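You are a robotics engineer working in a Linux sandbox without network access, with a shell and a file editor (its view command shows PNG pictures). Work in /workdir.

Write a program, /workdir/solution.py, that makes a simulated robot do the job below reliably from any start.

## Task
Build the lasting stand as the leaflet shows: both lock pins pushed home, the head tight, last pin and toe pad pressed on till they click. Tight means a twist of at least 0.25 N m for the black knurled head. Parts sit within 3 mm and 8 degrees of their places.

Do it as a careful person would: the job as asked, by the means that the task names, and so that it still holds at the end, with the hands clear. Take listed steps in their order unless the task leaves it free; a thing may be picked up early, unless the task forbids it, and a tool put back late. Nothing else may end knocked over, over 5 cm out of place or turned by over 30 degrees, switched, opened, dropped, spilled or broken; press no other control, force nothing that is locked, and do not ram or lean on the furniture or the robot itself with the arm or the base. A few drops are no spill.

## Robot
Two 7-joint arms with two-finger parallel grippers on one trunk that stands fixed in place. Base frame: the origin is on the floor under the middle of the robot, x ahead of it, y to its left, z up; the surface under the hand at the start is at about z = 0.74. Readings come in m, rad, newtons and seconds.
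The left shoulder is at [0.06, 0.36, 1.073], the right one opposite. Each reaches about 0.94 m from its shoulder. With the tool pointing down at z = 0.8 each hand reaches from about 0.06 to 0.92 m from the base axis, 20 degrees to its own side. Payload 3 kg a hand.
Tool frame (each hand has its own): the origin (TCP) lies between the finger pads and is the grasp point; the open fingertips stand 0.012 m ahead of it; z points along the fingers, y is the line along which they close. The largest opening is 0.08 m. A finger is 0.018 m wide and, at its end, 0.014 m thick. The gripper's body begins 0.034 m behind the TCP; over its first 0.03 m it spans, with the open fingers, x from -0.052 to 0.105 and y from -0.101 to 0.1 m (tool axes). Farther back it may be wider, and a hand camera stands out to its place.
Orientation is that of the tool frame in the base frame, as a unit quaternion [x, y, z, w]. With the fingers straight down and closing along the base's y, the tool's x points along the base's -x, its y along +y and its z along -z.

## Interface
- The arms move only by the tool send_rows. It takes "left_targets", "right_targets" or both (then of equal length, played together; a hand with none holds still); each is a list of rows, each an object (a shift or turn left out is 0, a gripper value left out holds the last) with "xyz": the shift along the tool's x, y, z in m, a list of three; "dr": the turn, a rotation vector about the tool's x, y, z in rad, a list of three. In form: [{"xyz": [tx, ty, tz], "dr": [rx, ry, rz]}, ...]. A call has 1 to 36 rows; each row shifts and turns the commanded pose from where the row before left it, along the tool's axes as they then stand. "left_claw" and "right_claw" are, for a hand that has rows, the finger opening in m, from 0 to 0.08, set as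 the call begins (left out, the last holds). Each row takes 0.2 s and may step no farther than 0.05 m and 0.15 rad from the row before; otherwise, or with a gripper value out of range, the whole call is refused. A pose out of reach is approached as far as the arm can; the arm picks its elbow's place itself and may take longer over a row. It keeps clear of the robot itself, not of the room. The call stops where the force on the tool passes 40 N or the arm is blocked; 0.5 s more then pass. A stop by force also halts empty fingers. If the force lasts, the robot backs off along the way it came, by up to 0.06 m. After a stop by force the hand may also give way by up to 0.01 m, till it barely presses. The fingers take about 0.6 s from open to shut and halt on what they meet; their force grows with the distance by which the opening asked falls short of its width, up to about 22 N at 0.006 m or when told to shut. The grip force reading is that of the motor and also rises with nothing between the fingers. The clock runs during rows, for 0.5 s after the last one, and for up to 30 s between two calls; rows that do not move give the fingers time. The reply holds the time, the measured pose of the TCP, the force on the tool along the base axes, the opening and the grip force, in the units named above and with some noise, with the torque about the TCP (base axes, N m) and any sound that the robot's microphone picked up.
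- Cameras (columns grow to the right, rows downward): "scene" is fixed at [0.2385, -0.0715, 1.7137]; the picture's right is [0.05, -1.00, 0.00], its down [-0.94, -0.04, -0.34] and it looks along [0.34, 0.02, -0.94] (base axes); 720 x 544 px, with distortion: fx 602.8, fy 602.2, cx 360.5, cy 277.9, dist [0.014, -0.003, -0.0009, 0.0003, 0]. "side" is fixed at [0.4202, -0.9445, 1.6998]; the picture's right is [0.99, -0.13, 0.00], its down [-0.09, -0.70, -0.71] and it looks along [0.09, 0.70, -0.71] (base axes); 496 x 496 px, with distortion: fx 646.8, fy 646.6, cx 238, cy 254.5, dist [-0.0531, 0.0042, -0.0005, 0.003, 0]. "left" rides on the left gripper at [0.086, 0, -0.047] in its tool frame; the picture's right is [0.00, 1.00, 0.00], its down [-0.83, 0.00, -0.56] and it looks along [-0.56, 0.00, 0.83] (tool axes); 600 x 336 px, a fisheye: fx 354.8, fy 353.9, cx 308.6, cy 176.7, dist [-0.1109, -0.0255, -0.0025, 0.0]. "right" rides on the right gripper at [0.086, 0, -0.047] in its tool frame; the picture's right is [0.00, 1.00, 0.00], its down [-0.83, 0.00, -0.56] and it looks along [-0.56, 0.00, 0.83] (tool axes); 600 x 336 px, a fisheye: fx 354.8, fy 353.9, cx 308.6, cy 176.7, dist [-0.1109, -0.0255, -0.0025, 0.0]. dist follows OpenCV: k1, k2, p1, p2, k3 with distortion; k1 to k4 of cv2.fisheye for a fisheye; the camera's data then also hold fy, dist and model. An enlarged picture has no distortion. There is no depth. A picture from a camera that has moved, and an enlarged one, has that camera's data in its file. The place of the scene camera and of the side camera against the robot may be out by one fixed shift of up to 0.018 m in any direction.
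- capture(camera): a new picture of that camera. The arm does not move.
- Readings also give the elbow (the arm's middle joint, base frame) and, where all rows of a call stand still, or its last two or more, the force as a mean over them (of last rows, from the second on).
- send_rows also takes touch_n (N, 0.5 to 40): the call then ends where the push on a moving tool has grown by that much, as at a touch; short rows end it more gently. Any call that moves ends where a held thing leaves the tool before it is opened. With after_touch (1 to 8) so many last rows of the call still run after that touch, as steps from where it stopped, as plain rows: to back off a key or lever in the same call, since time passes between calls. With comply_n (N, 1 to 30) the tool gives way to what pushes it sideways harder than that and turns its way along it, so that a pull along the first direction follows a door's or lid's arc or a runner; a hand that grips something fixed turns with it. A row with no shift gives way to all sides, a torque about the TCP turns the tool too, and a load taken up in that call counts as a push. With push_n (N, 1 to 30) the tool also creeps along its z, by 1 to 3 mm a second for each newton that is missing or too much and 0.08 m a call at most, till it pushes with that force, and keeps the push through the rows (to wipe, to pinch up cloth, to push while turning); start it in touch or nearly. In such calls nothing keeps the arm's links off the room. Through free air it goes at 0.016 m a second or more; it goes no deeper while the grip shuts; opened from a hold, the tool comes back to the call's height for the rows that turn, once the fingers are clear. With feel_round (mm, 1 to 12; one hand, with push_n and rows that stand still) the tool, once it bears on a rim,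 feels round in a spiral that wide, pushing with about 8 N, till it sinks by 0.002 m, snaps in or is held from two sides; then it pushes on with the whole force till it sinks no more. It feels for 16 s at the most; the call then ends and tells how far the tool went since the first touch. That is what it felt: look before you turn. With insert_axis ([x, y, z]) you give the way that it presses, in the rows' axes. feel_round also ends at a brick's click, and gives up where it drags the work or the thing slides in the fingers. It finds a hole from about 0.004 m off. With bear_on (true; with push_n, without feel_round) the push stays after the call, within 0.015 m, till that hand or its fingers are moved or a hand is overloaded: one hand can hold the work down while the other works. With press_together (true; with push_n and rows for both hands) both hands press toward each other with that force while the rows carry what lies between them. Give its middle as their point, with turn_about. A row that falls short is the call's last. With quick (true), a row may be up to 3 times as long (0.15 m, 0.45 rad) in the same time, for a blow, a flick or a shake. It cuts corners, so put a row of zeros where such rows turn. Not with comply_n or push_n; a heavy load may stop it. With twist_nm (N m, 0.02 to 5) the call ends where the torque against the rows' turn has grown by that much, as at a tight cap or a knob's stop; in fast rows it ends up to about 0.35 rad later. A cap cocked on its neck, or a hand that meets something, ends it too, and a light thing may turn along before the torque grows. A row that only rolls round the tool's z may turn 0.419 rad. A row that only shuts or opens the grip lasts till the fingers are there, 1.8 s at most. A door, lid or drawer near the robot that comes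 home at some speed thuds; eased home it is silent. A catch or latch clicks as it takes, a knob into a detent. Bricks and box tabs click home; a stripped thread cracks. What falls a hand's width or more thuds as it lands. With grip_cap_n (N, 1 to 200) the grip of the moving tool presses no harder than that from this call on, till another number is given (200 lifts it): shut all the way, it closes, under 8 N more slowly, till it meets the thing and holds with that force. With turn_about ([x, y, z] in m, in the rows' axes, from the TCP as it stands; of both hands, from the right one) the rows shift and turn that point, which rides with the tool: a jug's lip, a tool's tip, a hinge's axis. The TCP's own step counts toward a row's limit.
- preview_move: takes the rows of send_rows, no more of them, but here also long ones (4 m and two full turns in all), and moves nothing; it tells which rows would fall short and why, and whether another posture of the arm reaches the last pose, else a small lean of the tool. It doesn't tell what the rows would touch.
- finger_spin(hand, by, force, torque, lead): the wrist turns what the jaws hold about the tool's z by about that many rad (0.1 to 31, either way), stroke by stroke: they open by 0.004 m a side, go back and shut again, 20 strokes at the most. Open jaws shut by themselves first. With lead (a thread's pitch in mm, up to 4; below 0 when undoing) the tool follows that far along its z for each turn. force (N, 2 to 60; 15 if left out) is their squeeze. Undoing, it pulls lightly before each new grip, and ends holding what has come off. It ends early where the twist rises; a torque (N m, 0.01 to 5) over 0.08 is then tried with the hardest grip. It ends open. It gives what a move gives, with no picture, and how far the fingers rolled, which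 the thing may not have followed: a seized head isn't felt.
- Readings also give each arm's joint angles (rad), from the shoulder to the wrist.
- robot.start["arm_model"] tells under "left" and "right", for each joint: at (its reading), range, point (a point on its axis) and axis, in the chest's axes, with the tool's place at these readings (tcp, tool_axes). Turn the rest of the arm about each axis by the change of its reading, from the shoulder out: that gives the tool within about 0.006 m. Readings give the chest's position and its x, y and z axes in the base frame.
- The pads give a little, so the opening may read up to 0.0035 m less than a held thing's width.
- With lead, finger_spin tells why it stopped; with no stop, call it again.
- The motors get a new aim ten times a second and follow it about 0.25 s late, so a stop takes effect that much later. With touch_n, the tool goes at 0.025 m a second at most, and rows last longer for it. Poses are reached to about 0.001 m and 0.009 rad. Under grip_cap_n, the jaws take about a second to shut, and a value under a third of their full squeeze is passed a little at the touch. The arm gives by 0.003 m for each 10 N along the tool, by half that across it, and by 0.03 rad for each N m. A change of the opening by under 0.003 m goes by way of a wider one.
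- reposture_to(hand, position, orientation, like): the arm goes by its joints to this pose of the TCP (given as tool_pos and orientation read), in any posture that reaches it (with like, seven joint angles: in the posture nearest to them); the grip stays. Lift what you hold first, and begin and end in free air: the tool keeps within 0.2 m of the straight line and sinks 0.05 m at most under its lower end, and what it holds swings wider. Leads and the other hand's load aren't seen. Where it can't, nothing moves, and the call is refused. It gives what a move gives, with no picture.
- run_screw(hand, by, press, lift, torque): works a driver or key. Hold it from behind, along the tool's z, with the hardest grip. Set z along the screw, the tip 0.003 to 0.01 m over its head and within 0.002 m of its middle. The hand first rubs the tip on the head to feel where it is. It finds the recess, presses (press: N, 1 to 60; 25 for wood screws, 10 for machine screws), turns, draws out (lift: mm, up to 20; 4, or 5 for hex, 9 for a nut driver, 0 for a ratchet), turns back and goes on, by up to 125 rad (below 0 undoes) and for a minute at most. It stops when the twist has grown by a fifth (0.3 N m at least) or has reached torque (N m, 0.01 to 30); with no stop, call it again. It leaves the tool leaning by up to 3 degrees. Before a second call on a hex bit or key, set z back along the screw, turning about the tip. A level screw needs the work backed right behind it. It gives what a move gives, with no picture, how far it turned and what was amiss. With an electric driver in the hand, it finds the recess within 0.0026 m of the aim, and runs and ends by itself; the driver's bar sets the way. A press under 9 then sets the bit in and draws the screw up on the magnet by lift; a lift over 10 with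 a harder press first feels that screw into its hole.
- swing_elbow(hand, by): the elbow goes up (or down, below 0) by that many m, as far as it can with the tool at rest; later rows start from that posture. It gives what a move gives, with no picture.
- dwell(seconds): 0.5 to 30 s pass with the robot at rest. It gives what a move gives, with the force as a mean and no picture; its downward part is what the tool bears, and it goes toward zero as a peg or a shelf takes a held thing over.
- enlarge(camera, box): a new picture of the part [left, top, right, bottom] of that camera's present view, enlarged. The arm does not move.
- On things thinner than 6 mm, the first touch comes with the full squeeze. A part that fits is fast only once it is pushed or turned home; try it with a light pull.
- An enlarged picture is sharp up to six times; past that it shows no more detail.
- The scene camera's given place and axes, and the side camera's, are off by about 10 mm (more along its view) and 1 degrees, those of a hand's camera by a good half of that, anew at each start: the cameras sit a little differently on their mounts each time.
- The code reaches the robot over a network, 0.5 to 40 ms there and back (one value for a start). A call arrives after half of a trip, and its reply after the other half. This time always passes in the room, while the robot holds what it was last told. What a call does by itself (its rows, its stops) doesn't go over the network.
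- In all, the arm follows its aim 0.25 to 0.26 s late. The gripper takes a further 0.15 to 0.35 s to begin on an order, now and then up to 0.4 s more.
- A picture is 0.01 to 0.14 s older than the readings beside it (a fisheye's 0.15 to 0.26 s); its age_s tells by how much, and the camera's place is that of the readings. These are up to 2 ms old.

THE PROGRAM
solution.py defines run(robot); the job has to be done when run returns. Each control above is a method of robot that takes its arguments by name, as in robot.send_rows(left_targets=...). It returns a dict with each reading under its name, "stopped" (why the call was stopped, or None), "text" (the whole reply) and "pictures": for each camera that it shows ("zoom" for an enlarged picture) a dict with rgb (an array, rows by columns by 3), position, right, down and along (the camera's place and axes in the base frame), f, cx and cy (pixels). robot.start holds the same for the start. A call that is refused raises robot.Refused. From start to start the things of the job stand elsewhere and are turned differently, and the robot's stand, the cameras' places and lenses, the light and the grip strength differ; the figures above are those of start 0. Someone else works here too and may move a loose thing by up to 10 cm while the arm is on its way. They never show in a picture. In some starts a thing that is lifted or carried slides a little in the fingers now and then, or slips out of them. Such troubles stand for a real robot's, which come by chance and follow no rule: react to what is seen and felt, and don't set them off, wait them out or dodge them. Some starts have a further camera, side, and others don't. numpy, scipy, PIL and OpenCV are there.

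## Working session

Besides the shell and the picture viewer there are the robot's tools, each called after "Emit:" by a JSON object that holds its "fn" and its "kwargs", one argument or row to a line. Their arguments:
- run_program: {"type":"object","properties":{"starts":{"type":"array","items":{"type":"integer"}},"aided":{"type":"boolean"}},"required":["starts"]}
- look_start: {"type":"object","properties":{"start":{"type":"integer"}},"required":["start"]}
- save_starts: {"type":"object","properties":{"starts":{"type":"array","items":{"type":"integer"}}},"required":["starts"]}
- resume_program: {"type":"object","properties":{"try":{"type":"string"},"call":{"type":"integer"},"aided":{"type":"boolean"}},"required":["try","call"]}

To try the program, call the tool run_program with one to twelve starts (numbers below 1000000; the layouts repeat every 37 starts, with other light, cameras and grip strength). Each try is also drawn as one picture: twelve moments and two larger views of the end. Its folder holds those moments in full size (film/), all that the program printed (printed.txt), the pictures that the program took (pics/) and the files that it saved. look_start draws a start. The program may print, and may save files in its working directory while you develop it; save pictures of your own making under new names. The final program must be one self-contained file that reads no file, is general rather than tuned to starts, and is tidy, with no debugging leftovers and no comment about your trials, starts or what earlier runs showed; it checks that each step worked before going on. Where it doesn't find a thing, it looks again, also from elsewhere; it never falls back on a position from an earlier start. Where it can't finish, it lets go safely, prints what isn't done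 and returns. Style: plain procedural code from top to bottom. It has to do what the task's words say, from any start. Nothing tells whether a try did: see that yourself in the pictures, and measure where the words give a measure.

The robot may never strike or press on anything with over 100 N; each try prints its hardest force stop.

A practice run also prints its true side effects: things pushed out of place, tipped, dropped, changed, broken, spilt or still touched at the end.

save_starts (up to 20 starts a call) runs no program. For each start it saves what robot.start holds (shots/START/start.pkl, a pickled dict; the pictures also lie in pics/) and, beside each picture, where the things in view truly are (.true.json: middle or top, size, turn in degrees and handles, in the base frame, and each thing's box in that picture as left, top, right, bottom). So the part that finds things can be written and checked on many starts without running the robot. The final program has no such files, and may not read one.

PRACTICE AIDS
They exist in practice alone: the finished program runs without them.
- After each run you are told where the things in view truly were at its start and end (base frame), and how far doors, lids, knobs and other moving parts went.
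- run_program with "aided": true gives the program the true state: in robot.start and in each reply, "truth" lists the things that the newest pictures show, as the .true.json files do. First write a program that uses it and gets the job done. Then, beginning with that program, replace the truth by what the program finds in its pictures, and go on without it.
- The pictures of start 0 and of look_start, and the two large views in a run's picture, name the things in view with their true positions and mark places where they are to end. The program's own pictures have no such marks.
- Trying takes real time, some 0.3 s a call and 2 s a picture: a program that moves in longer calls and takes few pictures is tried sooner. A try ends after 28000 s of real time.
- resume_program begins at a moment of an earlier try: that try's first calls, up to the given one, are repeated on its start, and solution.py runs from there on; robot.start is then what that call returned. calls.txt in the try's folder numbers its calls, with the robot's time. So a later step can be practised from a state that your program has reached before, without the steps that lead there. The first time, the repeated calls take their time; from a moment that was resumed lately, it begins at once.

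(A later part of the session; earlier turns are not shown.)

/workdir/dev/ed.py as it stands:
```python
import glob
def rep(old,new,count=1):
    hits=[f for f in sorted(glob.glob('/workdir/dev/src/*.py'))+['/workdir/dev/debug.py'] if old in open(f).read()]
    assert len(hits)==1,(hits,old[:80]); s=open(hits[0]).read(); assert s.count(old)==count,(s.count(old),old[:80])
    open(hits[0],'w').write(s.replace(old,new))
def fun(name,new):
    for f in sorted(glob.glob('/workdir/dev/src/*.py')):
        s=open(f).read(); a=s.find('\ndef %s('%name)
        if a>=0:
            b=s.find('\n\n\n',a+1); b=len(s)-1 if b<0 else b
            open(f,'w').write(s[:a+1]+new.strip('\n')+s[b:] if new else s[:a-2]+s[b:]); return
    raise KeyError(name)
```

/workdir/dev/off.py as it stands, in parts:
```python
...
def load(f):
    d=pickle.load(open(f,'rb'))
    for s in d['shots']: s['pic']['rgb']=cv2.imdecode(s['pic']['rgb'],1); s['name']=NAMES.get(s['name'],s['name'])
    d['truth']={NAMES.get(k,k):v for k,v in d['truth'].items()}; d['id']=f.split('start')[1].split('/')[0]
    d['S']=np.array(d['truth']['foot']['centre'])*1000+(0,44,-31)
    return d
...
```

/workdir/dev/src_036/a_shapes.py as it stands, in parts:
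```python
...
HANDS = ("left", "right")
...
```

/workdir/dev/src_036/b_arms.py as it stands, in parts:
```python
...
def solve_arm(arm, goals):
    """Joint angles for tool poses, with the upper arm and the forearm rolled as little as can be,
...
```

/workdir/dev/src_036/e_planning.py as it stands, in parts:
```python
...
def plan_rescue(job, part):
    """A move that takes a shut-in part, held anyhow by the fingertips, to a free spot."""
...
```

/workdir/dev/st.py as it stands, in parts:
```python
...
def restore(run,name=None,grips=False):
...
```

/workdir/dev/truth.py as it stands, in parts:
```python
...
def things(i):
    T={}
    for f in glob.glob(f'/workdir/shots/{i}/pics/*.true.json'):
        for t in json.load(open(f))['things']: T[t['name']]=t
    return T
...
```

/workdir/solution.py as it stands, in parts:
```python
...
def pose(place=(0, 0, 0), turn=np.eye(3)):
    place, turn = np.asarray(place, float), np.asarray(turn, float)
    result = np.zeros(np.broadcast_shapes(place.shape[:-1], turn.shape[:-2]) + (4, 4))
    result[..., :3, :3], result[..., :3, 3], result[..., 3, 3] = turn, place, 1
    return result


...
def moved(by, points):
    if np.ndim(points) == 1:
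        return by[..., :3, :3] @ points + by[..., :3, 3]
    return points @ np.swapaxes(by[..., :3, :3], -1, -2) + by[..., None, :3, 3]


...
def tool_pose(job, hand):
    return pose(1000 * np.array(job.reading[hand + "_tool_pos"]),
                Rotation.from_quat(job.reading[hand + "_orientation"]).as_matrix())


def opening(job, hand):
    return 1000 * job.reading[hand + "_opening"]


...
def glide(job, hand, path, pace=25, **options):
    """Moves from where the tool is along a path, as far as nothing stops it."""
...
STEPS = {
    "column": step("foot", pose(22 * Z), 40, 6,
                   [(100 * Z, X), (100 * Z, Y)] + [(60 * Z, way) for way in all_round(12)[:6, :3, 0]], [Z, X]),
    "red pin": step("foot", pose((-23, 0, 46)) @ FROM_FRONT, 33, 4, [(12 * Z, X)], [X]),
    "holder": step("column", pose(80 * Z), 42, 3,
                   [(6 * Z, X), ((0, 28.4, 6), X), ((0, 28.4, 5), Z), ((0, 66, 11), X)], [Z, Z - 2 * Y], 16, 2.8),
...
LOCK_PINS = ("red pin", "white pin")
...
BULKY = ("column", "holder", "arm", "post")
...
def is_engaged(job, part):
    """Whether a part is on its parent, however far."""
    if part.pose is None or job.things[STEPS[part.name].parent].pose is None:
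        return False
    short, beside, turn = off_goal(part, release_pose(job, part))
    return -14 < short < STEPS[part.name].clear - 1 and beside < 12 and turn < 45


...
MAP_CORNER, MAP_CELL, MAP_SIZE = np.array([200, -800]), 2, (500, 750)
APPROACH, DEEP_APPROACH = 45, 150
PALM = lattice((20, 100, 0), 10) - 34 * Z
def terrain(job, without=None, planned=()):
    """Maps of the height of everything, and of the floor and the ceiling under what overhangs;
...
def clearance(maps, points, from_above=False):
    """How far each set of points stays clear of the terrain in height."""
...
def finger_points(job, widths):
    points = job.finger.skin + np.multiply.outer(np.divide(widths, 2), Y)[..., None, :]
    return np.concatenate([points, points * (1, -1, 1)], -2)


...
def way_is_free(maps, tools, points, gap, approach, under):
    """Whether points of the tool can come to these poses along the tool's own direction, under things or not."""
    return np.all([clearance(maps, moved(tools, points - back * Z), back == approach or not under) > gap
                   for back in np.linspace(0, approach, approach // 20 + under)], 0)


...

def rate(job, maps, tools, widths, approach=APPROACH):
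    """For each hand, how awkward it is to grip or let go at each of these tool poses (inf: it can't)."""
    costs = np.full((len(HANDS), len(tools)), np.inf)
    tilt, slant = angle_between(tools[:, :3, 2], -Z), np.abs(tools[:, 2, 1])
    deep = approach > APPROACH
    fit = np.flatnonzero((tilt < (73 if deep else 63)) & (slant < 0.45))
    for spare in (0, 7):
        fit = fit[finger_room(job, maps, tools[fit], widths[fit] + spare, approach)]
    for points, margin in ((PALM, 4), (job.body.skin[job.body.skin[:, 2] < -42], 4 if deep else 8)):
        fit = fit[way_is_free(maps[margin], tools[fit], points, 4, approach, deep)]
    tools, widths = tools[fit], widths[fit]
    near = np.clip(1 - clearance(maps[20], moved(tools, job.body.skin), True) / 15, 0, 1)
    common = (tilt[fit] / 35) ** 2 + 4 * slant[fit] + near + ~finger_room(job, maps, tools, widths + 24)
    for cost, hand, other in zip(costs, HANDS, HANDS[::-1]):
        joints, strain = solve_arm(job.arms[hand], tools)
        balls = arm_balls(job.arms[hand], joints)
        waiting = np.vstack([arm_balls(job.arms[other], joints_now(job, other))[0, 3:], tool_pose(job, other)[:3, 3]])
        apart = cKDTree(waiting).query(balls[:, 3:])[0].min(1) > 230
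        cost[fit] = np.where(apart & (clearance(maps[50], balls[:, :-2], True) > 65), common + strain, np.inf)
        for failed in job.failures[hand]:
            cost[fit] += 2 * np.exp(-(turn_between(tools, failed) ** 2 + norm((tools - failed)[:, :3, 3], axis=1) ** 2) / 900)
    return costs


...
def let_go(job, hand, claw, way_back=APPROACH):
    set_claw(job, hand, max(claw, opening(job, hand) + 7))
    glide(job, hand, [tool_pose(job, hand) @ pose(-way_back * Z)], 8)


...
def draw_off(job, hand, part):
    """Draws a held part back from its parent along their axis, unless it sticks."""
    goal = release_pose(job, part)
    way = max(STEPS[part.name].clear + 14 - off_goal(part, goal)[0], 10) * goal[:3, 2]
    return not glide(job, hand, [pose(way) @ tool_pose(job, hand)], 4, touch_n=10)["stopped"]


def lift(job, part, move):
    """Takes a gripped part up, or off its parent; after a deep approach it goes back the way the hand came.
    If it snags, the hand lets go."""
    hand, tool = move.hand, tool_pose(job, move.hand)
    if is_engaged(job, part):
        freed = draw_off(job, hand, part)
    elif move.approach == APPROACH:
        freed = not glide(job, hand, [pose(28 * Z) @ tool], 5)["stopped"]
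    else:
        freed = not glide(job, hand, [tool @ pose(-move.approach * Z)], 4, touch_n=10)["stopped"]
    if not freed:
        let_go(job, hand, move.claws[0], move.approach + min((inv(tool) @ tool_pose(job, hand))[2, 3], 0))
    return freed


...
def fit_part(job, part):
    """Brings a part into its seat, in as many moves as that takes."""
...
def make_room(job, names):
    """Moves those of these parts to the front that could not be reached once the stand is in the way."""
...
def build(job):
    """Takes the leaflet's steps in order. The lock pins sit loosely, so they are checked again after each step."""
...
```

```bash
cd /workdir/dev; cat src/b_arms.py; cat debug.py; cat st.py; ls ../runs/036_start140 | head -80
```

```text
# ---------------------------------------------------------------- readings and arm geometry

def command(job, control, **arguments):
    reply = getattr(job.robot, control)(**arguments)
    job.reading.update(reply)
    job.overviews.clear()
    job.clicks += sum("snap" in line for line in reply["text"].splitlines() if "heard:" in line)
    return reply


def tool_pose(job, hand):
    return pose(1000 * np.array(job.reading[hand + "_tool_pos"]),
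                Rotation.from_quat(job.reading[hand + "_orientation"]).as_matrix())


def opening(job, hand):
    return 1000 * job.reading[hand + "_opening"]


def joints_now(job, hand):
    return np.array([job.reading[hand + "_joint angles"]], float)


def read_arm(start, hand):
    model = start["arm_model"][hand]
    chest = pose(1000 * np.array(start["chest position"]), np.transpose(start["chest axes"]))
    return Record(at=np.array(model["at"]), limits=np.array(model["range"]),
                  points=moved(chest, 1000 * np.array(model["point"])),
                  axes=unit(np.array(model["axis"]) @ chest[:3, :3].T),
                  tool=chest @ pose(1000 * np.array(model["tcp"]), np.transpose(model["tool_axes"])))


def forward(arm, joints):
    """For rows of joint angles: the tool's poses, a point of each joint's axis, and the axes."""
    turn, shift = np.tile(np.eye(3), (len(joints), 1, 1)), 0
    points, axes = [], []
    for point, axis, angle in zip(arm.points, arm.axes, (joints - arm.at).T[:, :, None, None]):
        points.append(turn @ point + shift)
        axes.append(turn @ axis)
        cross = np.cross(np.eye(3), axis)
        turn = turn @ (np.eye(3) + np.sin(angle) * cross + (1 - np.cos(angle)) * (cross @ cross))
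        shift = points[-1] - turn @ point
    return pose(shift, turn) @ arm.tool, np.stack(points, 1), np.stack(axes, 1)


def bearing(arm, tools):
    return np.arctan2(tools[..., 1, 3] - arm.points[0, 1], tools[..., 0, 3] - arm.points[0, 0])


def joint_room(arm, joints):
    return np.minimum(joints - arm.limits[:, 0], arm.limits[:, 1] - joints).min(1)


def solve_arm(arm, goals):
    """Joint angles for tool poses, with the upper arm and the forearm rolled as little as can be,
    and how strained each posture is (inf: out of reach)."""
    joints = np.tile([0, 0.3, 0, 1.9, 0, 1.0, 0], (len(goals), 1))
    joints[:, 0] = bearing(arm, goals) * arm.axes[0, 2]
    for stiffness in np.outer(np.geomspace(0.3, 4e-4, 12), [0, 0, 1, 0, 1, 0]):
        tools, points, axes = forward(arm, joints)
        pointing = tools[:, :3, 2]
        error = np.c_[(goals - tools)[:, :3, 3] / 300, goals[:, :3, 2] - pointing]
        slopes = np.concatenate([np.cross(axes, tools[:, None, :3, 3] - points) / 300,
                                 np.cross(axes, pointing[:, None])], 2)[:, :6]
        step = np.linalg.solve(slopes @ slopes.transpose(0, 2, 1) + np.diag(stiffness + 1e-3),
                               slopes @ error[..., None] - (stiffness * joints[:, :6])[..., None])[..., 0]
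        joints[:, :6] += step / np.maximum(1, np.abs(step).max(1, keepdims=True) / 0.5)
    tools, _, axes = forward(arm, joints)
    roll = np.arctan2(np.sum(np.cross(tools[:, :3, 0], goals[:, :3, 0]) * axes[:, 6], 1),
                      np.sum(tools[:, :3, 0] * goals[:, :3, 0], 1))
    joints[:, 6] = (roll - arm.limits[6].mean() + np.pi) % (2 * np.pi) - np.pi + arm.limits[6].mean()
    room, elbow = joint_room(arm, joints), joints[:, 3]
    excess = [0.6 - room, 1.1 - elbow, np.hypot(joints[:, 2], joints[:, 4]) - 0.7, np.minimum(0.3 - joints[:, 5], 0.4)]
    strain = np.maximum(excess, 0).T @ (5, 4, 2, 8)
    reached = norm((goals - tools)[:, :3, 3], axis=1) + 100 * norm((goals - tools)[:, :3, 2], axis=1) < 2
    return joints, np.where(reached & (room > 0.16) & (elbow > 0.64), strain, np.inf)


def arm_balls(arm, joints):
    """Centres of balls, 75 mm in radius, that cover the housing on the inner side of a forearm,
    and the arm from the shoulder to the flange."""
    tools, points, axes = forward(arm, joints)
    chain = [points[:, 0], points[:, 3], points[:, 4], moved(tools, -230 * Z), moved(tools, -150 * Z)]
    links = [np.linspace(a, b, count, axis=1) for a, b, count in zip(chain, chain[1:], (4, 6, 1, 2))]
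    housing = links[1][:, -3:] - 85 * np.sign(arm.points[0, 1]) * axes[:, 5:6]
    return np.concatenate([housing, *links], 1)


# ---------------------------------------------------------------- moving

def send(job, hand, poses, rests=0, claw=None, **options):
    """One call that takes the tool from the first of these poses through the others."""
    steps = [twist_of(inv(a) @ b) for a, b in zip(poses, poses[1:])]
    rows = [{"xyz": (step[:3] / 1000).tolist(), "dr": step[3:].tolist()} for step in steps]
    if claw is not None:
        options[hand + "_claw"] = float(np.clip(claw, 0, 80)) / 1000
    return command(job, "send_rows", **{hand + "_targets": rows + [{}] * rests}, **options)


def paced(path, pace):
    """Runs of poses along a path, at most pace apart; each run is one call that eases in and out."""
    path = np.array(path)
    spans = np.maximum(norm(np.diff(path[:, :3, 3], axis=0), axis=1) / pace,
                       turn_between(path[:-1], path[1:]) / min(8, pace))
    marks = np.r_[0, np.cumsum(spans + 1e-6)]
    turns = Slerp(marks, Rotation.from_matrix(path[:, :3, :3]))
    ends = np.linspace(0, marks[-1], int(marks[-1] // 31) + 2)
    for begin, end in zip(ends, ends[1:]):
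        count = int(np.ceil(end - begin + min(2, 2 * (end - begin))))
        speeds = np.minimum(np.minimum(np.arange(count) + 1, count - np.arange(count)), 3)
        stops = np.minimum(begin + (end - begin) * np.r_[0, np.cumsum(speeds)] / speeds.sum(), marks[-1])
        yield pose(np.transpose([np.interp(stops, marks, path[:, k, 3]) for k in range(3)]), turns(stops).as_matrix())


def glide(job, hand, path, pace=25, **options):
    """Moves from where the tool is along a path, as far as nothing stops it."""
    for poses in paced([tool_pose(job, hand), *path], pace):
        reply = send(job, hand, poses, **options)
        options.pop("claw", None)
        if reply["stopped"]:
            break
    return reply


def set_claw(job, hand, width):
    return send(job, hand, [], rests=6, claw=width)


def straighten(job, hand, goal):
    """In free air, brings an arm whose joints have wandered back into its plain posture, at a goal close by."""
    plain = solve_arm(job.arms[hand], goal[None])[0]
    if np.abs(joints_now(job, hand) - plain).max() > 0.5:
        with suppress(job.robot.Refused):
            command(job, "reposture_to", hand=hand, position=(goal[:3, 3] / 1000).tolist(),
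                    orientation=Rotation.from_matrix(goal[:3, :3]).as_quat().tolist(), like=plain[0].tolist())


def sweep(job, hand, goal):
    """Poses on the straight way to a goal, rolling the way round that the wrist's range allows."""
    arm, ends = job.arms[hand], np.array([tool_pose(job, hand), goal])
    upright = inv(swing(-Z, ends[:, :3, 2])) @ ends @ DOWN
    first, last = np.arctan2(upright[:, 1, 0], upright[:, 0, 0])
    wrist_turn = solve_arm(arm, ends[1:])[0][0, 6] - joints_now(job, hand)[0, 6]
    expected = np.diff(bearing(arm, ends))[0] - wrist_turn * (arm.axes[6] @ arm.tool[:3, 2])
    last += 2 * np.pi * np.round((first + expected - last) / (2 * np.pi))
    between = np.linspace(*ends, 50)
    return (pose(between[:, :3, 3]) @ swing(-Z, unit(between[:, :3, 2]))
            @ about(Z, np.degrees(np.linspace(first, last, 50))) @ DOWN)


def watch_pose(job, hand):
    """Where a hand waits: beside the board, with its camera on the stand."""
    board = job.things["board"]
    stand = WORK_PLACE if board.pose is None else board.pose[:3, 3]
    place = np.array([440, stand[1] + 500 * np.sign(job.arms[hand].points[0, 1]), BOARD + 300])
    heading = np.degrees(np.arctan2(*(stand - place)[1::-1]))
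    return pose(place) @ about(Z, heading) @ about(Y, -32) @ DOWN


def calibration_poses(job, hand):
    """Poses well above the parts from which a hand's camera sees the foot from three sides."""
    socket, shoulder = job.things["foot"].pose[:3, 3], job.arms[hand].points[0]
    heading = np.degrees(bearing(job.arms[hand], pose(socket)))
    for side in np.array([-80, 0, 80]) * np.sign(shoulder[1]):
        tool = pose(socket) @ about(Z, heading + side) @ pose((-70, 0, 215)) @ DOWN
        out = (tool[:3, 3] - shoulder) * (1, 1, 0)
        yield pose(-unit(out) * max(norm(out) - 750, 0)) @ tool


# ================================================================ debug
import pickle, time, sys, os
np.set_printoptions(precision=1, suppress=True, linewidth=200)
_L=open('log.txt','w'); _J=[None]; _t0=time.time(); _N=[0]; _LV=[None]
def _log(*a):
    j=_J[0]; _L.write('%5d '%(j.reading['time_s'] if j else 0)+' '.join(('%.2f'%x if isinstance(x,float) else str(x)) for x in a)+'\n'); _L.flush()
def _wrap(name,after,before=None):
    f=globals()[name]
    def g(*a,**k):
        if before: before(*a,**k)
        r=f(*a,**k); after(r,*a,**k); return r
    globals()[name]=g
def _rel(job,t): return 'none' if t.pose is None else '%s z%s'%((middle_of(t)-job.things['board'].pose[:3,3]).round().astype(int),t.pose[2,:3])
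def _draw(job,views,things,tag):
    ims=[]
    for v in views:
        k=480/max(v.rgb.shape); im=np.zeros((480,480,3),np.uint8); a=cv2.resize(v.rgb,None,fx=k,fy=k,interpolation=cv2.INTER_CUBIC)[:480,:480]; im[:a.shape[0],:a.shape[1]]=a
        for t in things:
            if t is None or t.pose is None: continue
            p,_,m,u,l=match_edges(v,t,visible_edges(job,v,t))
            for q,e in zip(to_pixels(v,moved(inv(eye_of(v)),p)),u): cv2.circle(im,tuple(np.round(((q+.5)*k-.5)*16).astype(int).tolist()),6,(0,255,0) if e<max(.6,v.grain) else (255,0,255),-1,cv2.LINE_AA,4)
        ims.append(im)
    if ims: cv2.imwrite('v_%04d_%s.jpg'%(job.reading['time_s'],tag.replace(' ','')),np.hstack(ims)[...,::-1],[1,85])
def _state(job): return dict(things={n:(t.pose,t.seated,t.fast) for n,t in job.things.items()},mounts={k:m.pose for k,m in job.mounts.items()},reading={k:v for k,v in job.reading.items() if k.startswith(HANDS+('time',))})
def _cmd(r,job,control,**k):
    h=k.get('hand') or ('left' if 'left_targets' in k else 'right'); heard=[l for l in r['text'].split('\n') if 'heard' in l]
    if 'feel_round' in k: heard+=[l[:150] for l in r['text'].split('\n') if 'feel' in l or 'felt' in l]
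    if r['stopped'] or heard or control!='send_rows' or 'feel_round' in k: _log('    ',control[:6],h[0],k.get('touch_n',''),str(r['stopped'])[:(28 if 'touch_n' in k else 150)],*heard,'F',np.array(r[h+'_wrist_force']),'op %.1f'%opening(job,h),r.get('fingers rolled',''))
_wrap('command',_cmd)
_wrap('prepare',lambda r,*a:_J.__setitem__(0,r))
_wrap('look',lambda r,*a:_LV.__setitem__(0,r))
_wrap('calibrate',lambda r,job:_log('calibrate',r,job.things['foot'].pose[:3,3],job.things['board'].pose[:3,3]))
_wrap('find_fixture',lambda r,job,c,t,*a:_log('fixture',t.name,r,t.pose[:2,3]))
_wrap('inspect_place',lambda r,job,v,t,p:(r[0]<.6) and (_log('   inspect',t.name,r[0],(p-job.things['board'].pose[:3,3]).round()),_N.__setitem__(0,_N[0]+1),_draw(job,v,[t],'insp%d'%_N[0]+t.name)))
def _loc(r,job,t,*a):
    _log('locate',t.name,_rel(job,t),share_shown(job,_LV[0],t) if r else '')
    if job.overviews and job.reading['time_s']>90 or not r:
        for v in job.overviews: v.png=cv2.imencode('.png',v.rgb)[1]
        pickle.dump((_state(job),[{k:x for k,x in vars(v).items() if k in('camera','carrier','pose','png','f','centre','point','grain')} for v in job.overviews]),open('ov_%04d_%s.pkl'%(job.reading['time_s'],t.name.replace(' ','')),'wb')); _draw(job,_LV[0],[t],'found'+t.name)
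_wrap('locate',_loc)
def _plan(m,job,t):
    tl=lambda T:angle_between(T[:3,2],-Z)*np.sign(T[2,0]+1e-6)
    if m: _log('PLAN',t.name,m.hand,'seat' if m.seating else 'DOWN',(inv(t.pose)@m.pick)[:3,3],'w%.0f %.0f>%.0f'%(m.width,tl(m.pick),tl(m.place)),m.claws-m.width)
    elif not still_to_come(job,t)[1]: _log('NO PLAN',t.name)
_wrap('plan_rescue',_plan)
_wrap('plan_move',_plan,lambda job,t:pickle.dump(_state(job),open('st_%04d.pkl'%job.reading['time_s'],'wb')))
def _trav(r,job,h,goal,*a,**k):
    d=(joints_now(job,h)-solve_arm(job.arms[h],goal[None])[0])[0]
    if not r or abs(d).max()>.6 and goal[2,3]<1040: _log('   travel',r,h,(tool_pose(job,h)-goal)[:3,3],'joints',joints_now(job,h)[0],'dev',d)
_wrap('travel',_trav)
_wrap('pick_up',lambda r,job,t,m:(_log('  pick',r,share_shown(job,_LV[0],t),'op',opening(job,m.hand),'gf',job.reading[m.hand+'_grip_force']),r or _draw(job,_LV[0],[t],'pick'+t.name)))
_G=[None]
def _meas(r,job,h,t,p=None):
    if opening(job,h)<=3: return _log('  LOST',t.name)
    e=twist_of(t.grip@inv(_G[0])); _log('  held' if r else '  HELD?','sh',share_shown(job,_LV[0],t),share_shown(job,_LV[0],p) if p else '','slid',e[:3],np.degrees(e[3:]),'off',np.array(off_goal(t,release_pose(job,t))) if p else '','F',np.array(job.reading[h+'_wrist_force'])); _draw(job,_LV[0],[t,p],t.name)
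_wrap('measure_held',_meas,lambda job,h,t,p=None:_G.__setitem__(0,t.grip))
def _truth(job,tag):
    if 'truth' in job.robot.start:
        T=job.robot.capture(camera='scene').get('truth'); pickle.dump(T,open('truth_%04d_%s.pkl'%(job.reading['time_s'],tag.replace(' ','')),'wb'))
_wrap('fit_part',lambda r,job,t:_truth(job,t.name))
_wrap('slide_home',lambda r,job,t,m:r or _log('  SLIDE FAILED',t.name))
_wrap('press_in',lambda r,job,t,m:_log('  PRESS',r))
_wrap('put_aside',lambda r,job,h,t:_log('  PUT ASIDE',t.name))
_wrap('is_home',lambda r,job,t:is_engaged(job,t) and (_log('HOME' if r else 'NOT HOME',t.name,np.array(off_goal(t,seat_of(job,t))),share_shown(job,_LV[0],t),t.fast,'real %.0f'%(time.time()-_t0)),_draw(job,_LV[0],[t,job.things[STEPS[t.name].parent]],'home'+t.name)))
_run=run
RESUME=None
def run(robot):
    try: _go(robot)
    except Exception as e:
        import traceback; t='CRASH %r '%e+' < '.join('%s:%d'%(f.name,f.lineno) for f in traceback.extract_tb(e.__traceback__)[::-1] if f.name!='g'); _log(t); print(t)
def _go(robot):
    if not RESUME:
        pickle.dump(dict(robot.start),open('start.pkl','wb')); return _run(robot)
    now=dict(robot.start); robot.start.update(pickle.load(open(os.path.dirname(RESUME)+'/start.pkl','rb'))); job=prepare(robot); job.reading.update(now); s=pickle.load(open(RESUME,'rb'))
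    for n,v in s['things'].items(): t=job.things[n]; t.pose,t.seated,t.fast=v
    for k,p in s['mounts'].items(): job.mounts[k].pose=p
    build(job)
from t1 import *
def restore(run,name=None,grips=False):
    d='/workdir/runs/'+run; start=pickle.load(open(d+'/start.pkl','rb')); job=mkjob(dict(start=start)); job.overviews=[]
    for t in job.things.values(): t.seated=t.fast=False
    if name:
        s=pickle.load(open(d+'/'+name,'rb')); ov=None
        if isinstance(s,tuple): s,ov=s
        for n,v in s['things'].items(): t=job.things[n]; t.pose,t.seated,t.fast=v
        for k,p in s['mounts'].items(): job.mounts[k].pose=p
        job.reading.update(s['reading']); job.ov=ov
    for n in grips or (): job.things[n].grips=list_grips(job,job.things[n])
    return job
calls.txt
film
film.png
log.txt
pics
printed.txt
solution.py
st_0048.pkl
st_0155.pkl
st_0206.pkl
st_0267.pkl
st_0306.pkl
st_0352.pkl
st_0384.pkl
st_0437.pkl
st_0483.pkl
st_0562.pkl
st_0804.pkl
st_0857.pkl
st_0928.pkl
st_0963.pkl
st_1010.pkl
st_1034.pkl
start.pkl
v_0128_column.jpg
v_0131_column.jpg
v_0140_column.jpg
v_0155_homecolumn.jpg
v_0178_redpin.jpg
v_0184_redpin.jpg
v_0192_redpin.jpg
v_0206_homeredpin.jpg
v_0298_pickpad.jpg
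v_0375_pickholder.jpg
v_0409_holder.jpg
v_0413_holder.jpg
v_0415_holder.jpg
v_0423_holder.jpg
v_0437_homeholder.jpg
v_0437_homeredpin.jpg
v_0458_ring.jpg
v_0464_ring.jpg
v_0471_ring.jpg
v_0483_homeredpin.jpg
v_0483_homering.jpg
v_0529_arm.jpg
v_0535_arm.jpg
v_0538_arm.jpg
v_0543_arm.jpg
v_0549_arm.jpg
v_0562_homearm.jpg
v_0562_homeredpin.jpg
v_0587_head.jpg
v_0590_head.jpg
v_0592_head.jpg
v_0594_head.jpg
v_0598_head.jpg
v_0804_homehead.jpg
v_0804_homeredpin.jpg
v_0826_lastpin.jpg
v_0832_lastpin.jpg
v_0837_lastpin.jpg
v_0844_lastpin.jpg
v_0857_homelastpin.jpg
v_0857_homeredpin.jpg
v_0900_post.jpg
v_0903_post.jpg
v_0906_post.jpg
v_0915_post.jpg
v_0928_homepost.jpg
v_0928_homeredpin.jpg
v_0948_whitepin.jpg
v_0985_whitepin.jpg
v_0987_whitepin.jpg
v_0992_whitepin.jpg
v_0997_whitepin.jpg
v_1010_homewhitepin.jpg
v_1034_homeredpin.jpg
v_1034_homewhitepin.jpg
```

```bash
cd /workdir/runs/036_start140; awk '$1+0>=195 && $1+0<=352' log.txt | cut -c1-220 | head -120
```

```text
  202      repost l  None F [-0.6  0.2  0. ] op 38.2 
  206 locate red pin [-19   0  46] z[-1.  -0.2 -0.1] 0.69
  206 HOME red pin [0.9 1.3 2.6] 0.83 False real 470
  206 PLAN pad right DOWN [ 0.4 -5.1 17.2] w44 -20>-20 [16. 16.]
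  252   pick True 0.87 op 28.80 gf 28.60
  253      send_r r 10 stopped in row 4 (right hand F [ 0.5  0.5 -0.7] op 28.8 
  267 locate pad [ 114 -204    9] z[ 0. -0.  1.] 0.84
  267 PLAN pad right DOWN [-0.  -5.3 17.3] w36 -20>-20 [16. 16.]
  294      send_r r 6 stopped in row 33 (right han F [0.5 0.7 0.6] op 52.1 
  298   pick False 0.80 op 52.10 gf 0.10
  306 locate pad [ 114 -204    9] z[-0.  0.  1.] 0.85
  306 PLAN pad right DOWN [-0.1 -5.3 17.3] w36 -20>-20 [16. 16.]
  334   pick True 0.79 op 29.10 gf 28.60
  336      send_r r 10 stopped in row 6 (right hand F [ 3.6  1.3 -0.5] op 29.2 
  349      repost r  None F [ 0.7 -0.1  0.3] op 52.1 
  352 locate pad [ 114 -205    9] z[ 0. -0.  1.] 0.81
  352 locate holder [-154  233   10] z[-0. -0.  1.] 0.77
  352 PLAN holder left seat [ 0.  29.4 18. ] w24 -5>-5 [16. 16.]
```

```bash
cd /workdir/runs/036_start140; ls film; grep -n "" calls.txt | awk -F'[ :]+' '{print}' | sed -n 1,3p; grep -nE " 2[45][0-9]\.| 33[0-9]\." calls.txt | cut -c1-200 | head -40; cd /workdir/dev; sed -n 1,400p src/a_shapes.py | grep -n -A45 "def kit_shapes"; grep -n -A22 "def gripper_shapes" src/a_shapes.py
```

```text
00_0s.png
01_31s.png
02_61s.png
03_128s.png
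04_165s.png
05_206s.png
06_285s.png
07_366s.png
08_459s.png
09_671s.png
10_879s.png
11_1037s.png
1:1 9.4 s send_rows
2:2 12.7 s send_rows
3:3 12.7 s enlarge
158:158 240.7 s send_rows
159:159 242.7 s send_rows
160:160 242.7 s enlarge
161:161 242.8 s enlarge
162:162 249.9 s send_rows
163:163 252.3 s send_rows
164:164 253.6 s send_rows
165:165 255.8 s send_rows
189:189 332.2 s send_rows
190:190 334.5 s send_rows
191:191 336.2 s send_rows
192:192 338.7 s send_rows
176:def kit_shapes():
177-    """The things on the table. Each part goes into its place along its own -z."""
178-    plate = np.vstack([lathed((62, 0), (62, 11.5)), lathed((30, 0), (30, 11.5), at=(0, -120))])
179-    sheet = np.array([[x, y, z] for x, z in ((-96, 0), (55, 267), (56, 265), (-93, 0)) for y in (-210, 210)], float)
180-    return {
181-        "board": make_shape(
182-            [slab(300, 720, -14, 0, (-20, -45)), slab(50, 170, -1, 20, (65, -300), 6),
183-             slab(70, 70, -1, 25, (45, 165), 6)], [(square(24, 25, (45, 165)), Z)], 5, 20),
184-        "label": make_shape([slab(17, 151, -1, 0, (115.5, -45))], [], 6, 25),
185-        "tray": make_shape([slab(316, 267, 0, 14)], [], 6, 25),
186-        "leaflet": make_shape([sheet], [], 6, 25),
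187-        "foot": make_shape(
188-            [squared((46, 22), (46, 62)), plate],
189-            [(square(22.8, 62), Z), cross_hole(4.5, -23, 0, 46), (circle(50.4, 12), Z)], 2, 8),
190-        "column": make_shape(
191-            [squared((19, 0), (22, 1.5), (22, 41)), lathed((17, 40), (17, 80)),
192-             squared((18, 79), (18, 119), (12, 122)), lathed((5, 121), (5, 136), (4, 138))],
193-            [cross_hole(4.5, -11, 0, 24), cross_hole(4.5, 11, 0, 24)], folds=2),
194-        "red pin": lock_pin_shape(4, 33),
195-        "holder": make_shape(
196-            [lathed((20, 0), (20, 10)), slab(24, 40, 0, 10, (0, 30)), lathed((28, 0), (28, 22), at=(0, 66))],
197-            [(square(18.8, 10), Z), (circle(25, 22, (0, 66)), Z), (square(18.8, 0), -Z)]),
198-        "ring": make_shape([lathed((19.3, 0), (20, 0.7), (20, 11.3), (19.3, 12))],
199-                           [(circle(13.6, 12), Z), (circle(13.6, 0), -Z)], folds=12),
200-        "arm": make_shape(
201-            [lathed((21, 0), (21, 22)), slab(22, 140, 0, 22, (0, -75)), slab(34, 34, 0, 42, (0, -150))],
202-            [(square(18.7, 22), Z), (square(18.7, 0), -Z), (square(14.8, 42, (0, -150)), Z),
203-             cross_hole(3.5, -17, -150, 28)]),
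204-        "head": make_shape(
205-            [lathed((18.8, 0), (18.8, 17)), lathed((18, 16), (18, 31), (17, 32))],
206-            [(circle(4.8, 32), Z), (circle(5.5, 0), -Z), (circle(18, 21), Z), (circle(18, 22), -Z)], folds=12),
207-        "last pin": make_shape([lathed((3, 0), (4, 1), (4, 10)), lathed((10, 9), (10, 21)),
208-                                lathed((5, 20), (5, 48), (3, 54))], skin_step=3, folds=12),
209-        "post": make_shape([squared((11, 0), (14, 1.2), (14, 93.8), (11, 95))],
210-                           [cross_hole(3.5, -7, 0, 22), cross_hole(3.5, 7, 0, 22)], folds=2),
211-        "white pin": lock_pin_shape(3, 23),
212-        "pad": make_shape([np.vstack([slab(30, 56, 0, 17, corner=6), oblong(28, 54, 18, corner=5)])],
213-                          [(square(14.6, 0), -Z)], folds=2),
214-    }
215-
216-
217-def gripper_shapes():
218-    """The gripper's body in the tool frame, and the finger on its +y side with the pad at y = 0."""
219-    palm = np.vstack([oblong(40, 204, -34), slab(56, 204, -105, -60)])
220-    stalk = np.vstack([oblong(16, 16, -100, (28, 0)), oblong(16, 16, -84, (28, 0)), slab(16, 16, -82, -64, (85, 0))])
221-    body = [palm, slab(24, 32, -80, -44, (-40, 0)), stalk, slab(35, 34, -80, -48, (93, 0)),
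217:def gripper_shapes():
218-    """The gripper's body in the tool frame, and the finger on its +y side with the pad at y = 0."""
219-    palm = np.vstack([oblong(40, 204, -34), slab(56, 204, -105, -60)])
220-    stalk = np.vstack([oblong(16, 16, -100, (28, 0)), oblong(16, 16, -84, (28, 0)), slab(16, 16, -82, -64, (85, 0))])
221-    body = [palm, slab(24, 32, -80, -44, (-40, 0)), stalk, slab(35, 34, -80, -48, (93, 0)),
222-            lathed((45, -105), (45, -293), sides=12), slab(50, 180, -150, -108)]
223-    finger = [slab(18, 14, -4, 12, (0, 7)), np.vstack([oblong(18, 10, -4, (0, 9)), slab(21, 16, -34, -24, (0, 18))])]
224-    return make_shape(body, [], 20, 18), make_shape(finger, [], 5, 7)
```

View /workdir/runs/036_start140/v_0298_pickpad.jpg

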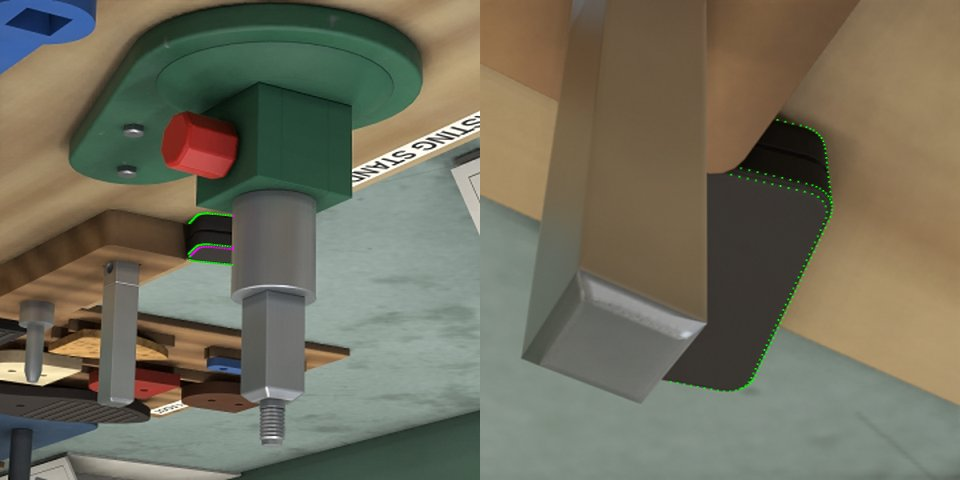

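```bash
cd /workdir/dev; cat > e1.py <<'EOF'
from ed import *
fun('lift','''def lift(job, part, move):
    """Takes a gripped part up, or off its parent. If it snags, the hand lets go."""
    hand, tool = move.hand, tool_pose(job, move.hand)
    if is_engaged(job, part):
        freed = draw_off(job, hand, part)
    elif move.approach == APPROACH:
        freed = not glide(job, hand, [pose(LIFT * Z) @ tool], 5)["stopped"]
    else:
        freed = not glide(job, hand, way_out(job, hand, part), 4, touch_n=10)["stopped"]
    if not freed:
        let_go(job, hand, move.claws[0], move.approach + min((inv(tool) @ tool_pose(job, hand))[2, 3], 0))
    return freed
''')
rep("APPROACH, DEEP_APPROACH = 45, 150","APPROACH, DEEP_APPROACH, LIFT = 45, 150, 28")
rep('''def rate(job, maps, tools, widths, approach=APPROACH):''','''def way_out(job, hand, load):
    """The way out of a tight place: straight up; or, from under the stand, up as far as the hand has room
    and then back along the tool's direction."""
    maps, raised = terrain(job, load)[2], pose(np.outer(np.linspace(0, LIFT, 8), Z)) @ tool_pose(job, hand)
    points = np.vstack([job.body.skin, finger_points(job, opening(job, hand))])
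    lifted = moved(raised[-1] @ load.grip, load.shape.skin)
    if clearance(maps, np.vstack([moved(raised[1], points), lifted]), True) > 0:
        return raised[-1:]
    highest = raised[np.cumprod(way_is_free(maps, raised[1:], points, 3, DEEP_APPROACH, True)).sum()]
    return [highest, highest @ pose(-DEEP_APPROACH * Z)]


def rate(job, maps, tools, widths, approach=APPROACH):''')
rep("let_go(job, hand, move.claws[0], move.approach + min((inv(tool) @ tool_pose(job, hand))[2, 3], 0))","let_go(job, hand, move.claws[0], max(move.approach + (inv(tool) @ tool_pose(job, hand))[2, 3], 20))")
EOF
python3 e1.py; cat mk.sh; grep -nE " 20[0-9]\.[0-9] s" ../runs/036_start140/calls.txt; ./mk.sh 036_start140/st_0206.pkl; tail -5 ../solution.py
```

```text
#!/bin/bash
cd /workdir/dev
if [ "$1" = final ]; then cat src/*.py > ../solution.py; else cat src/*.py debug.py > ../solution.py; fi
if [ -n "$1" ] && [ "$1" != final ]; then sed -i "s#^RESUME=None#RESUME='/workdir/runs/$1'#" ../solution.py; fi
python3 -m py_compile ../solution.py; python3 -m pyflakes ../solution.py 2>/dev/null | head; rm -rf ../__pycache__
148:148 201.1 s send_rows
149:149 202.9 s reposture_to
150:150 204.1 s send_rows
151:151 206.4 s send_rows
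152:152 206.4 s enlarge
153:153 206.5 s enlarge
154:154 206.6 s enlarge
155:155 206.7 s enlarge
156:156 206.7 s enlarge
157:157 206.8 s enlarge
        pickle.dump(dict(robot.start),open('start.pkl','wb')); return _run(robot)
    now=dict(robot.start); robot.start.update(pickle.load(open(os.path.dirname(RESUME)+'/start.pkl','rb'))); job=prepare(robot); job.reading.update(now); s=pickle.load(open(RESUME,'rb'))
    for n,v in s['things'].items(): t=job.things[n]; t.pose,t.seated,t.fast=v
    for k,p in s['mounts'].items(): job.mounts[k].pose=p
    build(job)
```

```bash
cd /workdir/dev; python3 - <<'EOF'
s=open('debug.py').read()
s=s.replace("""    build(job)
""","""    for done,name in enumerate(STEPS):
        if job.things[name].seated: continue
        if name in BULKY: make_room(job,list(STEPS)[done+1:])
        if os.path.exists('/workdir/dev/STOP_'+name.replace(' ','')): return
        pins=[pin for pin in LOCK_PINS if job.things[pin].seated]
        if not all(fit_part(job,job.things[p]) for p in (name,*pins)): return print('Not done',name)
    print('built')
""")
open('debug.py','w').write(s)
EOF
touch STOP_holder; ./mk.sh 036_start140/st_0206.pkl; tail -9 ../solution.py
```

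```text
    for n,v in s['things'].items(): t=job.things[n]; t.pose,t.seated,t.fast=v
    for k,p in s['mounts'].items(): job.mounts[k].pose=p
    for done,name in enumerate(STEPS):
        if job.things[name].seated: continue
        if name in BULKY: make_room(job,list(STEPS)[done+1:])
        if os.path.exists('/workdir/dev/STOP_'+name.replace(' ','')): return
        pins=[pin for pin in LOCK_PINS if job.things[pin].seated]
        if not all(fit_part(job,job.things[p]) for p in (name,*pins)): return print('Not done',name)
    print('built')
```

Emit:
{"fn": "resume_program", "kwargs": {
  "try": "036_start140",
  "call": 151
}}

```text
start 140: the program ran to its end; ended at 268 s after 15 calls; force stops 0; side effects: none; picture: runs/037_start140/film.png
truly, at the start (base frame, m): steel column middle [0.666, 0.15, 0.823], turned -102.0 degrees; red lock pin middle [0.675, -0.22, 0.765], turned -90.0 degrees; yellow tack holder middle [0.621, 0.248, 0.765], turned 87.0 degrees; brass height ring middle [0.851, 0.317, 0.76], turned -19.0 degrees; blue toe arm middle [0.653, -0.033, 0.775], turned -90.0 degrees; square toe post middle [0.84, -0.23, 0.801], turned -90.0 degrees; white lock pin middle [0.67, -0.29, 0.765], turned -90.0 degrees; black knurled head middle [0.568, -0.087, 0.756], turned -1.0 degrees; steel last pin middle [0.84, -0.33, 0.792], turned -90.0 degrees; rubber toe pad middle [0.889, -0.185, 0.763], turned 77.0 degrees; stand kit board middle [0.755, -0.03, 0.759], turned -90.0 degrees; black heel top piece middle [0.858, -0.457, 0.759], turned 0.0 degrees; green cast foot middle [0.775, -0.029, 0.785], turned -90.0 degrees; orange heel lift middle [0.853, -0.538, 0.758], turned 0.0 degrees
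truly, at the end (base frame, m): steel column middle [0.775, 0.016, 0.845], turned 90.0 degrees; red lock pin middle [0.756, 0.015, 0.799], turned -89.0 degrees; yellow tack holder middle [0.621, 0.248, 0.765], turned 87.0 degrees; brass height ring middle [0.851, 0.317, 0.76], turned -19.0 degrees; blue toe arm middle [0.653, -0.033, 0.775], turned -90.0 degrees; square toe post middle [0.84, -0.23, 0.801], turned -90.0 degrees; white lock pin middle [0.67, -0.29, 0.765], turned -90.0 degrees; black knurled head middle [0.568, -0.087, 0.756], turned -1.0 degrees; steel last pin middle [0.84, -0.33, 0.792], turned -90.0 degrees; rubber toe pad middle [0.887, -0.183, 0.763], turned 103.0 degrees
```

```bash
cd /workdir/runs/037_start140; cat log.txt; cat printed.txt; ls
```

```text
  206 PLAN pad right DOWN [ 0.4 -5.1 17.2] w44 -20>-20 [16. 16.]
  251   pick True 0.88 op 30.20 gf 29.30
  253      send_r r 10 stopped in row 6 (right hand F [1.7 1.2 0.1] op 29.3 
  267 locate pad [ 111 -199    9] z[ 0. -0.  1.] 0.83
calls.txt
film
film.png
log.txt
pics
printed.txt
solution.py
st_0206.pkl
st_0267.pkl
```

```bash
cd /workdir/dev; cat ../runs/037_start140/calls.txt | tail -16; export OMP_NUM_THREADS=1 OPENBLAS_NUM_THREADS=1; cat t1.py | head -30; cat why.py; python3 - <<'EOF'
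from st import *
np.set_printoptions(precision=1,suppress=True,linewidth=200)
job=restore('036_start140','st_0206.pkl',['pad']); job.failures={h:[] for h in HANDS}
p=job.things['pad']; m=plan_rescue(job,p); B=job.things['board'].pose
print(inv(B)@m.pick, inv(B)@p.pose)
T=m.pick
job.reading['right_tool_pos']=T[:3,3]/1000; job.reading['right_orientation']=Rotation.from_matrix(T[:3,:3]).as_quat(); job.reading['right_opening']=.03
p.grip=inv(T)@p.pose
print([ (inv(B)@w)[:3,3] for w in way_out(job,'right',p)])
print(solve_arm(job.arms['right'],T[None]))
for n,t in job.things.items(): print(n,(inv(B)@t.pose)[:3,3])
pts=moved(inv(B)@T,job.body.skin); 
maps=terrain(job,p)
for k in maps: print(k,clearance(maps[k],moved(T,job.body.skin),True))
EOF
```

```text
151 206.4 s send_rows
152 240.3 s send_rows
153 242.3 s send_rows
154 242.3 s enlarge
155 242.4 s enlarge
156 249.6 s send_rows
157 251.7 s send_rows
158 253.5 s send_rows
159 255.6 s send_rows
160 260.1 s send_rows
161 264.1 s send_rows
162 265.3 s send_rows
163 267.4 s send_rows
164 267.4 s enlarge
165 267.5 s enlarge
166 267.6 s enlarge
from off import *
K=kit_shapes(); B,Fi=gripper_shapes()
def mkjob(d):
    st=d['start']
    job=Record(clicks=0,failures={h:[] for h in HANDS},robot=Record(start=st,enlarge=None),reading=dict(st),overviews={},arms={h:read_arm(st,h) for h in HANDS},body=B,finger=Fi,things={n:Record(name=n,shape=s,pose=None,grip=None,seated=False,fast=False) for n,s in K.items()},mounts={h:Record(pose=HAND_CAMERA) for h in HANDS})
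    job.mounts['scene']=Record(pose=camera_pose(st['pictures']['scene'])); return job
def cal(job,d):
    foot=job.things['foot']; foot.pose=pose(d['S']+(1,-1,0)); board=job.things['board']
    V=views_of(job,d,'cal')+views_of(job,d,'foot')
    for v in V:
        c=resampled(v,2); best=None
        for o in (lattice((30,30,0),15) if v.camera=='scene' else lattice((8,8,0),8)):
            c.pose=pose(o); adjust(job,[c],[foot],[unknown(c,10,.1)],(8,5,3,2)); s=edge_support(job,[c],foot)[0][0]
            if best is None or s>best[0]: best=(s,c.pose)
        v.pose=best[1]; adjust(job,[v],[foot],[unknown(v,10,.6)])
    U=[unknown(foot,(30,30,.3),(.01,.01,10))]+[unknown(job.mounts[h],6,.5) for h in HANDS]+[unknown(job.mounts['scene'],15,1)]
    adjust(job,V,[foot],U+[wobble(v) for v in V],(1,1,.7,.5))
    board.pose=foot.pose; U+=[unknown(board,(3,3,.3),(.01,.01,1))]
    V+=views_of(job,d,'tile','scene')
    adjust(job,V,[foot,board],U+[wobble(v) for v in V],(1.5,1,.7,.5))
    return V
if __name__=='__main__':
  for sol.HALF in (0,.5):
    E=[];W=[];M={}
    for f in SETS:
        d=load(f); job=mkjob(d); t=time.time(); V=cal(job,d); foot=job.things['foot']
        e=twist_of(inv(pose(d['S']))@foot.pose)*[1,1,1,1e3,1e3,1e3]; E.append(e); s=edge_support(job,V,foot); W.append([twist_of(v.pose)*[1,1,1,1e3,1e3,1e3] for v in V])
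        print(d['id'],e[[0,1,2,5]],twist_of(inv(pose(d['S']))@job.things['board'].pose)[:3],(s[0]/(s[1]+1))[:9],'%.1f'%(time.time()-t))
        M[d['id']]=({k:m.pose for k,m in job.mounts.items()},foot.pose,job.things['board'].pose)
    print(np.mean(E,0),np.std(E,0)); print(np.sqrt(np.mean(np.square(W),0))[[0,1,2,6,7,8,9]])
from st import *
def why(job,maps,tools,widths):
    tilt, slant = angle_between(tools[:, :3, 2], -Z), np.abs(tools[:, 2, 1])
    fit = np.flatnonzero((tilt < 63) & (slant < 0.45)); o=[len(tools),len(fit)]
    for spare in (0, 7):
        fit = fit[finger_room(job, maps, tools[fit], widths[fit] + spare)]; o.append(len(fit))
    for points, margin in ((PALM, 4), (job.body.skin[job.body.skin[:, 2] < -42], 8)):
        fit = fit[clearance(maps[margin], moved(tools[fit], points), True) > 4]; o.append(len(fit))
    return o+[np.isfinite(rate(job,maps,tools,widths)).sum(1).tolist()]
def explain(job,n):
    t=job.things[n]; maps=terrain(job,t); g=t.grips
    st,se=(rate_grips(job,maps,t,at) for at in (t.pose,release_pose(job,t))); sc=seating_cost(t)
    print(n,t.pose[:3,3]-job.things['board'].pose[:3,3],t.pose[:3,1],t.pose[:3,2],'ideal',(se.costs+sc+g.weakness).min())
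    for w in np.unique((g.widths/6).round()):
        k=(g.widths/6).round()==w
        tot=(st.costs+se.costs+sc+g.weakness)[:,k]; h,i=np.unravel_index(np.argmin(tot),tot.shape); i=np.flatnonzero(k)[i]
        print('  w',w*6,why(job,maps,t.pose@g.tools[k],g.widths[k]),why(job,maps,release_pose(job,t)@g.tools[k],g.widths[k]),'best %.1f'%tot.min(),h,g.tools[i][:3,3].round(),g.tools[i][:3,2].round(2),'st %.1f se %.1f lev %.1f weak %.1f'%(st.costs[h,i],se.costs[h,i],sc[i],g.weakness[i]))
if __name__=='__main__':
    job=restore(sys.argv[1],sys.argv[2],[sys.argv[3]]); explain(job,sys.argv[3])
[[  -0.9   -0.3    0.3  118.9]
 [  -0.2    1.     0.1 -201.2]
 [  -0.3    0.    -0.9   18.4]
 [   0.     0.     0.     1. ]] [[   0.2   -1.    -0.   113.9]
 [   1.     0.2   -0.  -200.3]
 [   0.     0.     1.     1.2]
 [   0.     0.     0.     1. ]]
[array([ 119. , -201.2,   46.4])]
(array([[ 0.2,  1.3,  0. ,  0.8,  0. ,  0.7, -0.1]]), array([2.4]))
board [0. 0. 0.]
label [0. 0. 0.]
tray [ 196.9 -572.8  -14. ]
leaflet [262.8 123.5 -13.9]
foot [ 0.3 -1.  -0.1]
column [ 0.2 -1.2 21.9]
red pin [-23.6  -1.1  45.6]
holder [-152.6  270.3    1.1]
ring [ 75.4 302.5   2.2]
arm [-122.5   24.8    1.3]
head [-207.7 -102.3  -12.6]
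last pin [  64.9 -345.3   12.1]
post [  64.1 -245.2    1.3]
white pin [-105.5 -305.6   11.9]
pad [ 113.9 -200.3    1.2]
2 4.162184962512811
4 4.154555567981561
8 -13.464681071754285
20 -58.20616155482776
50 -70.08299450091363
```

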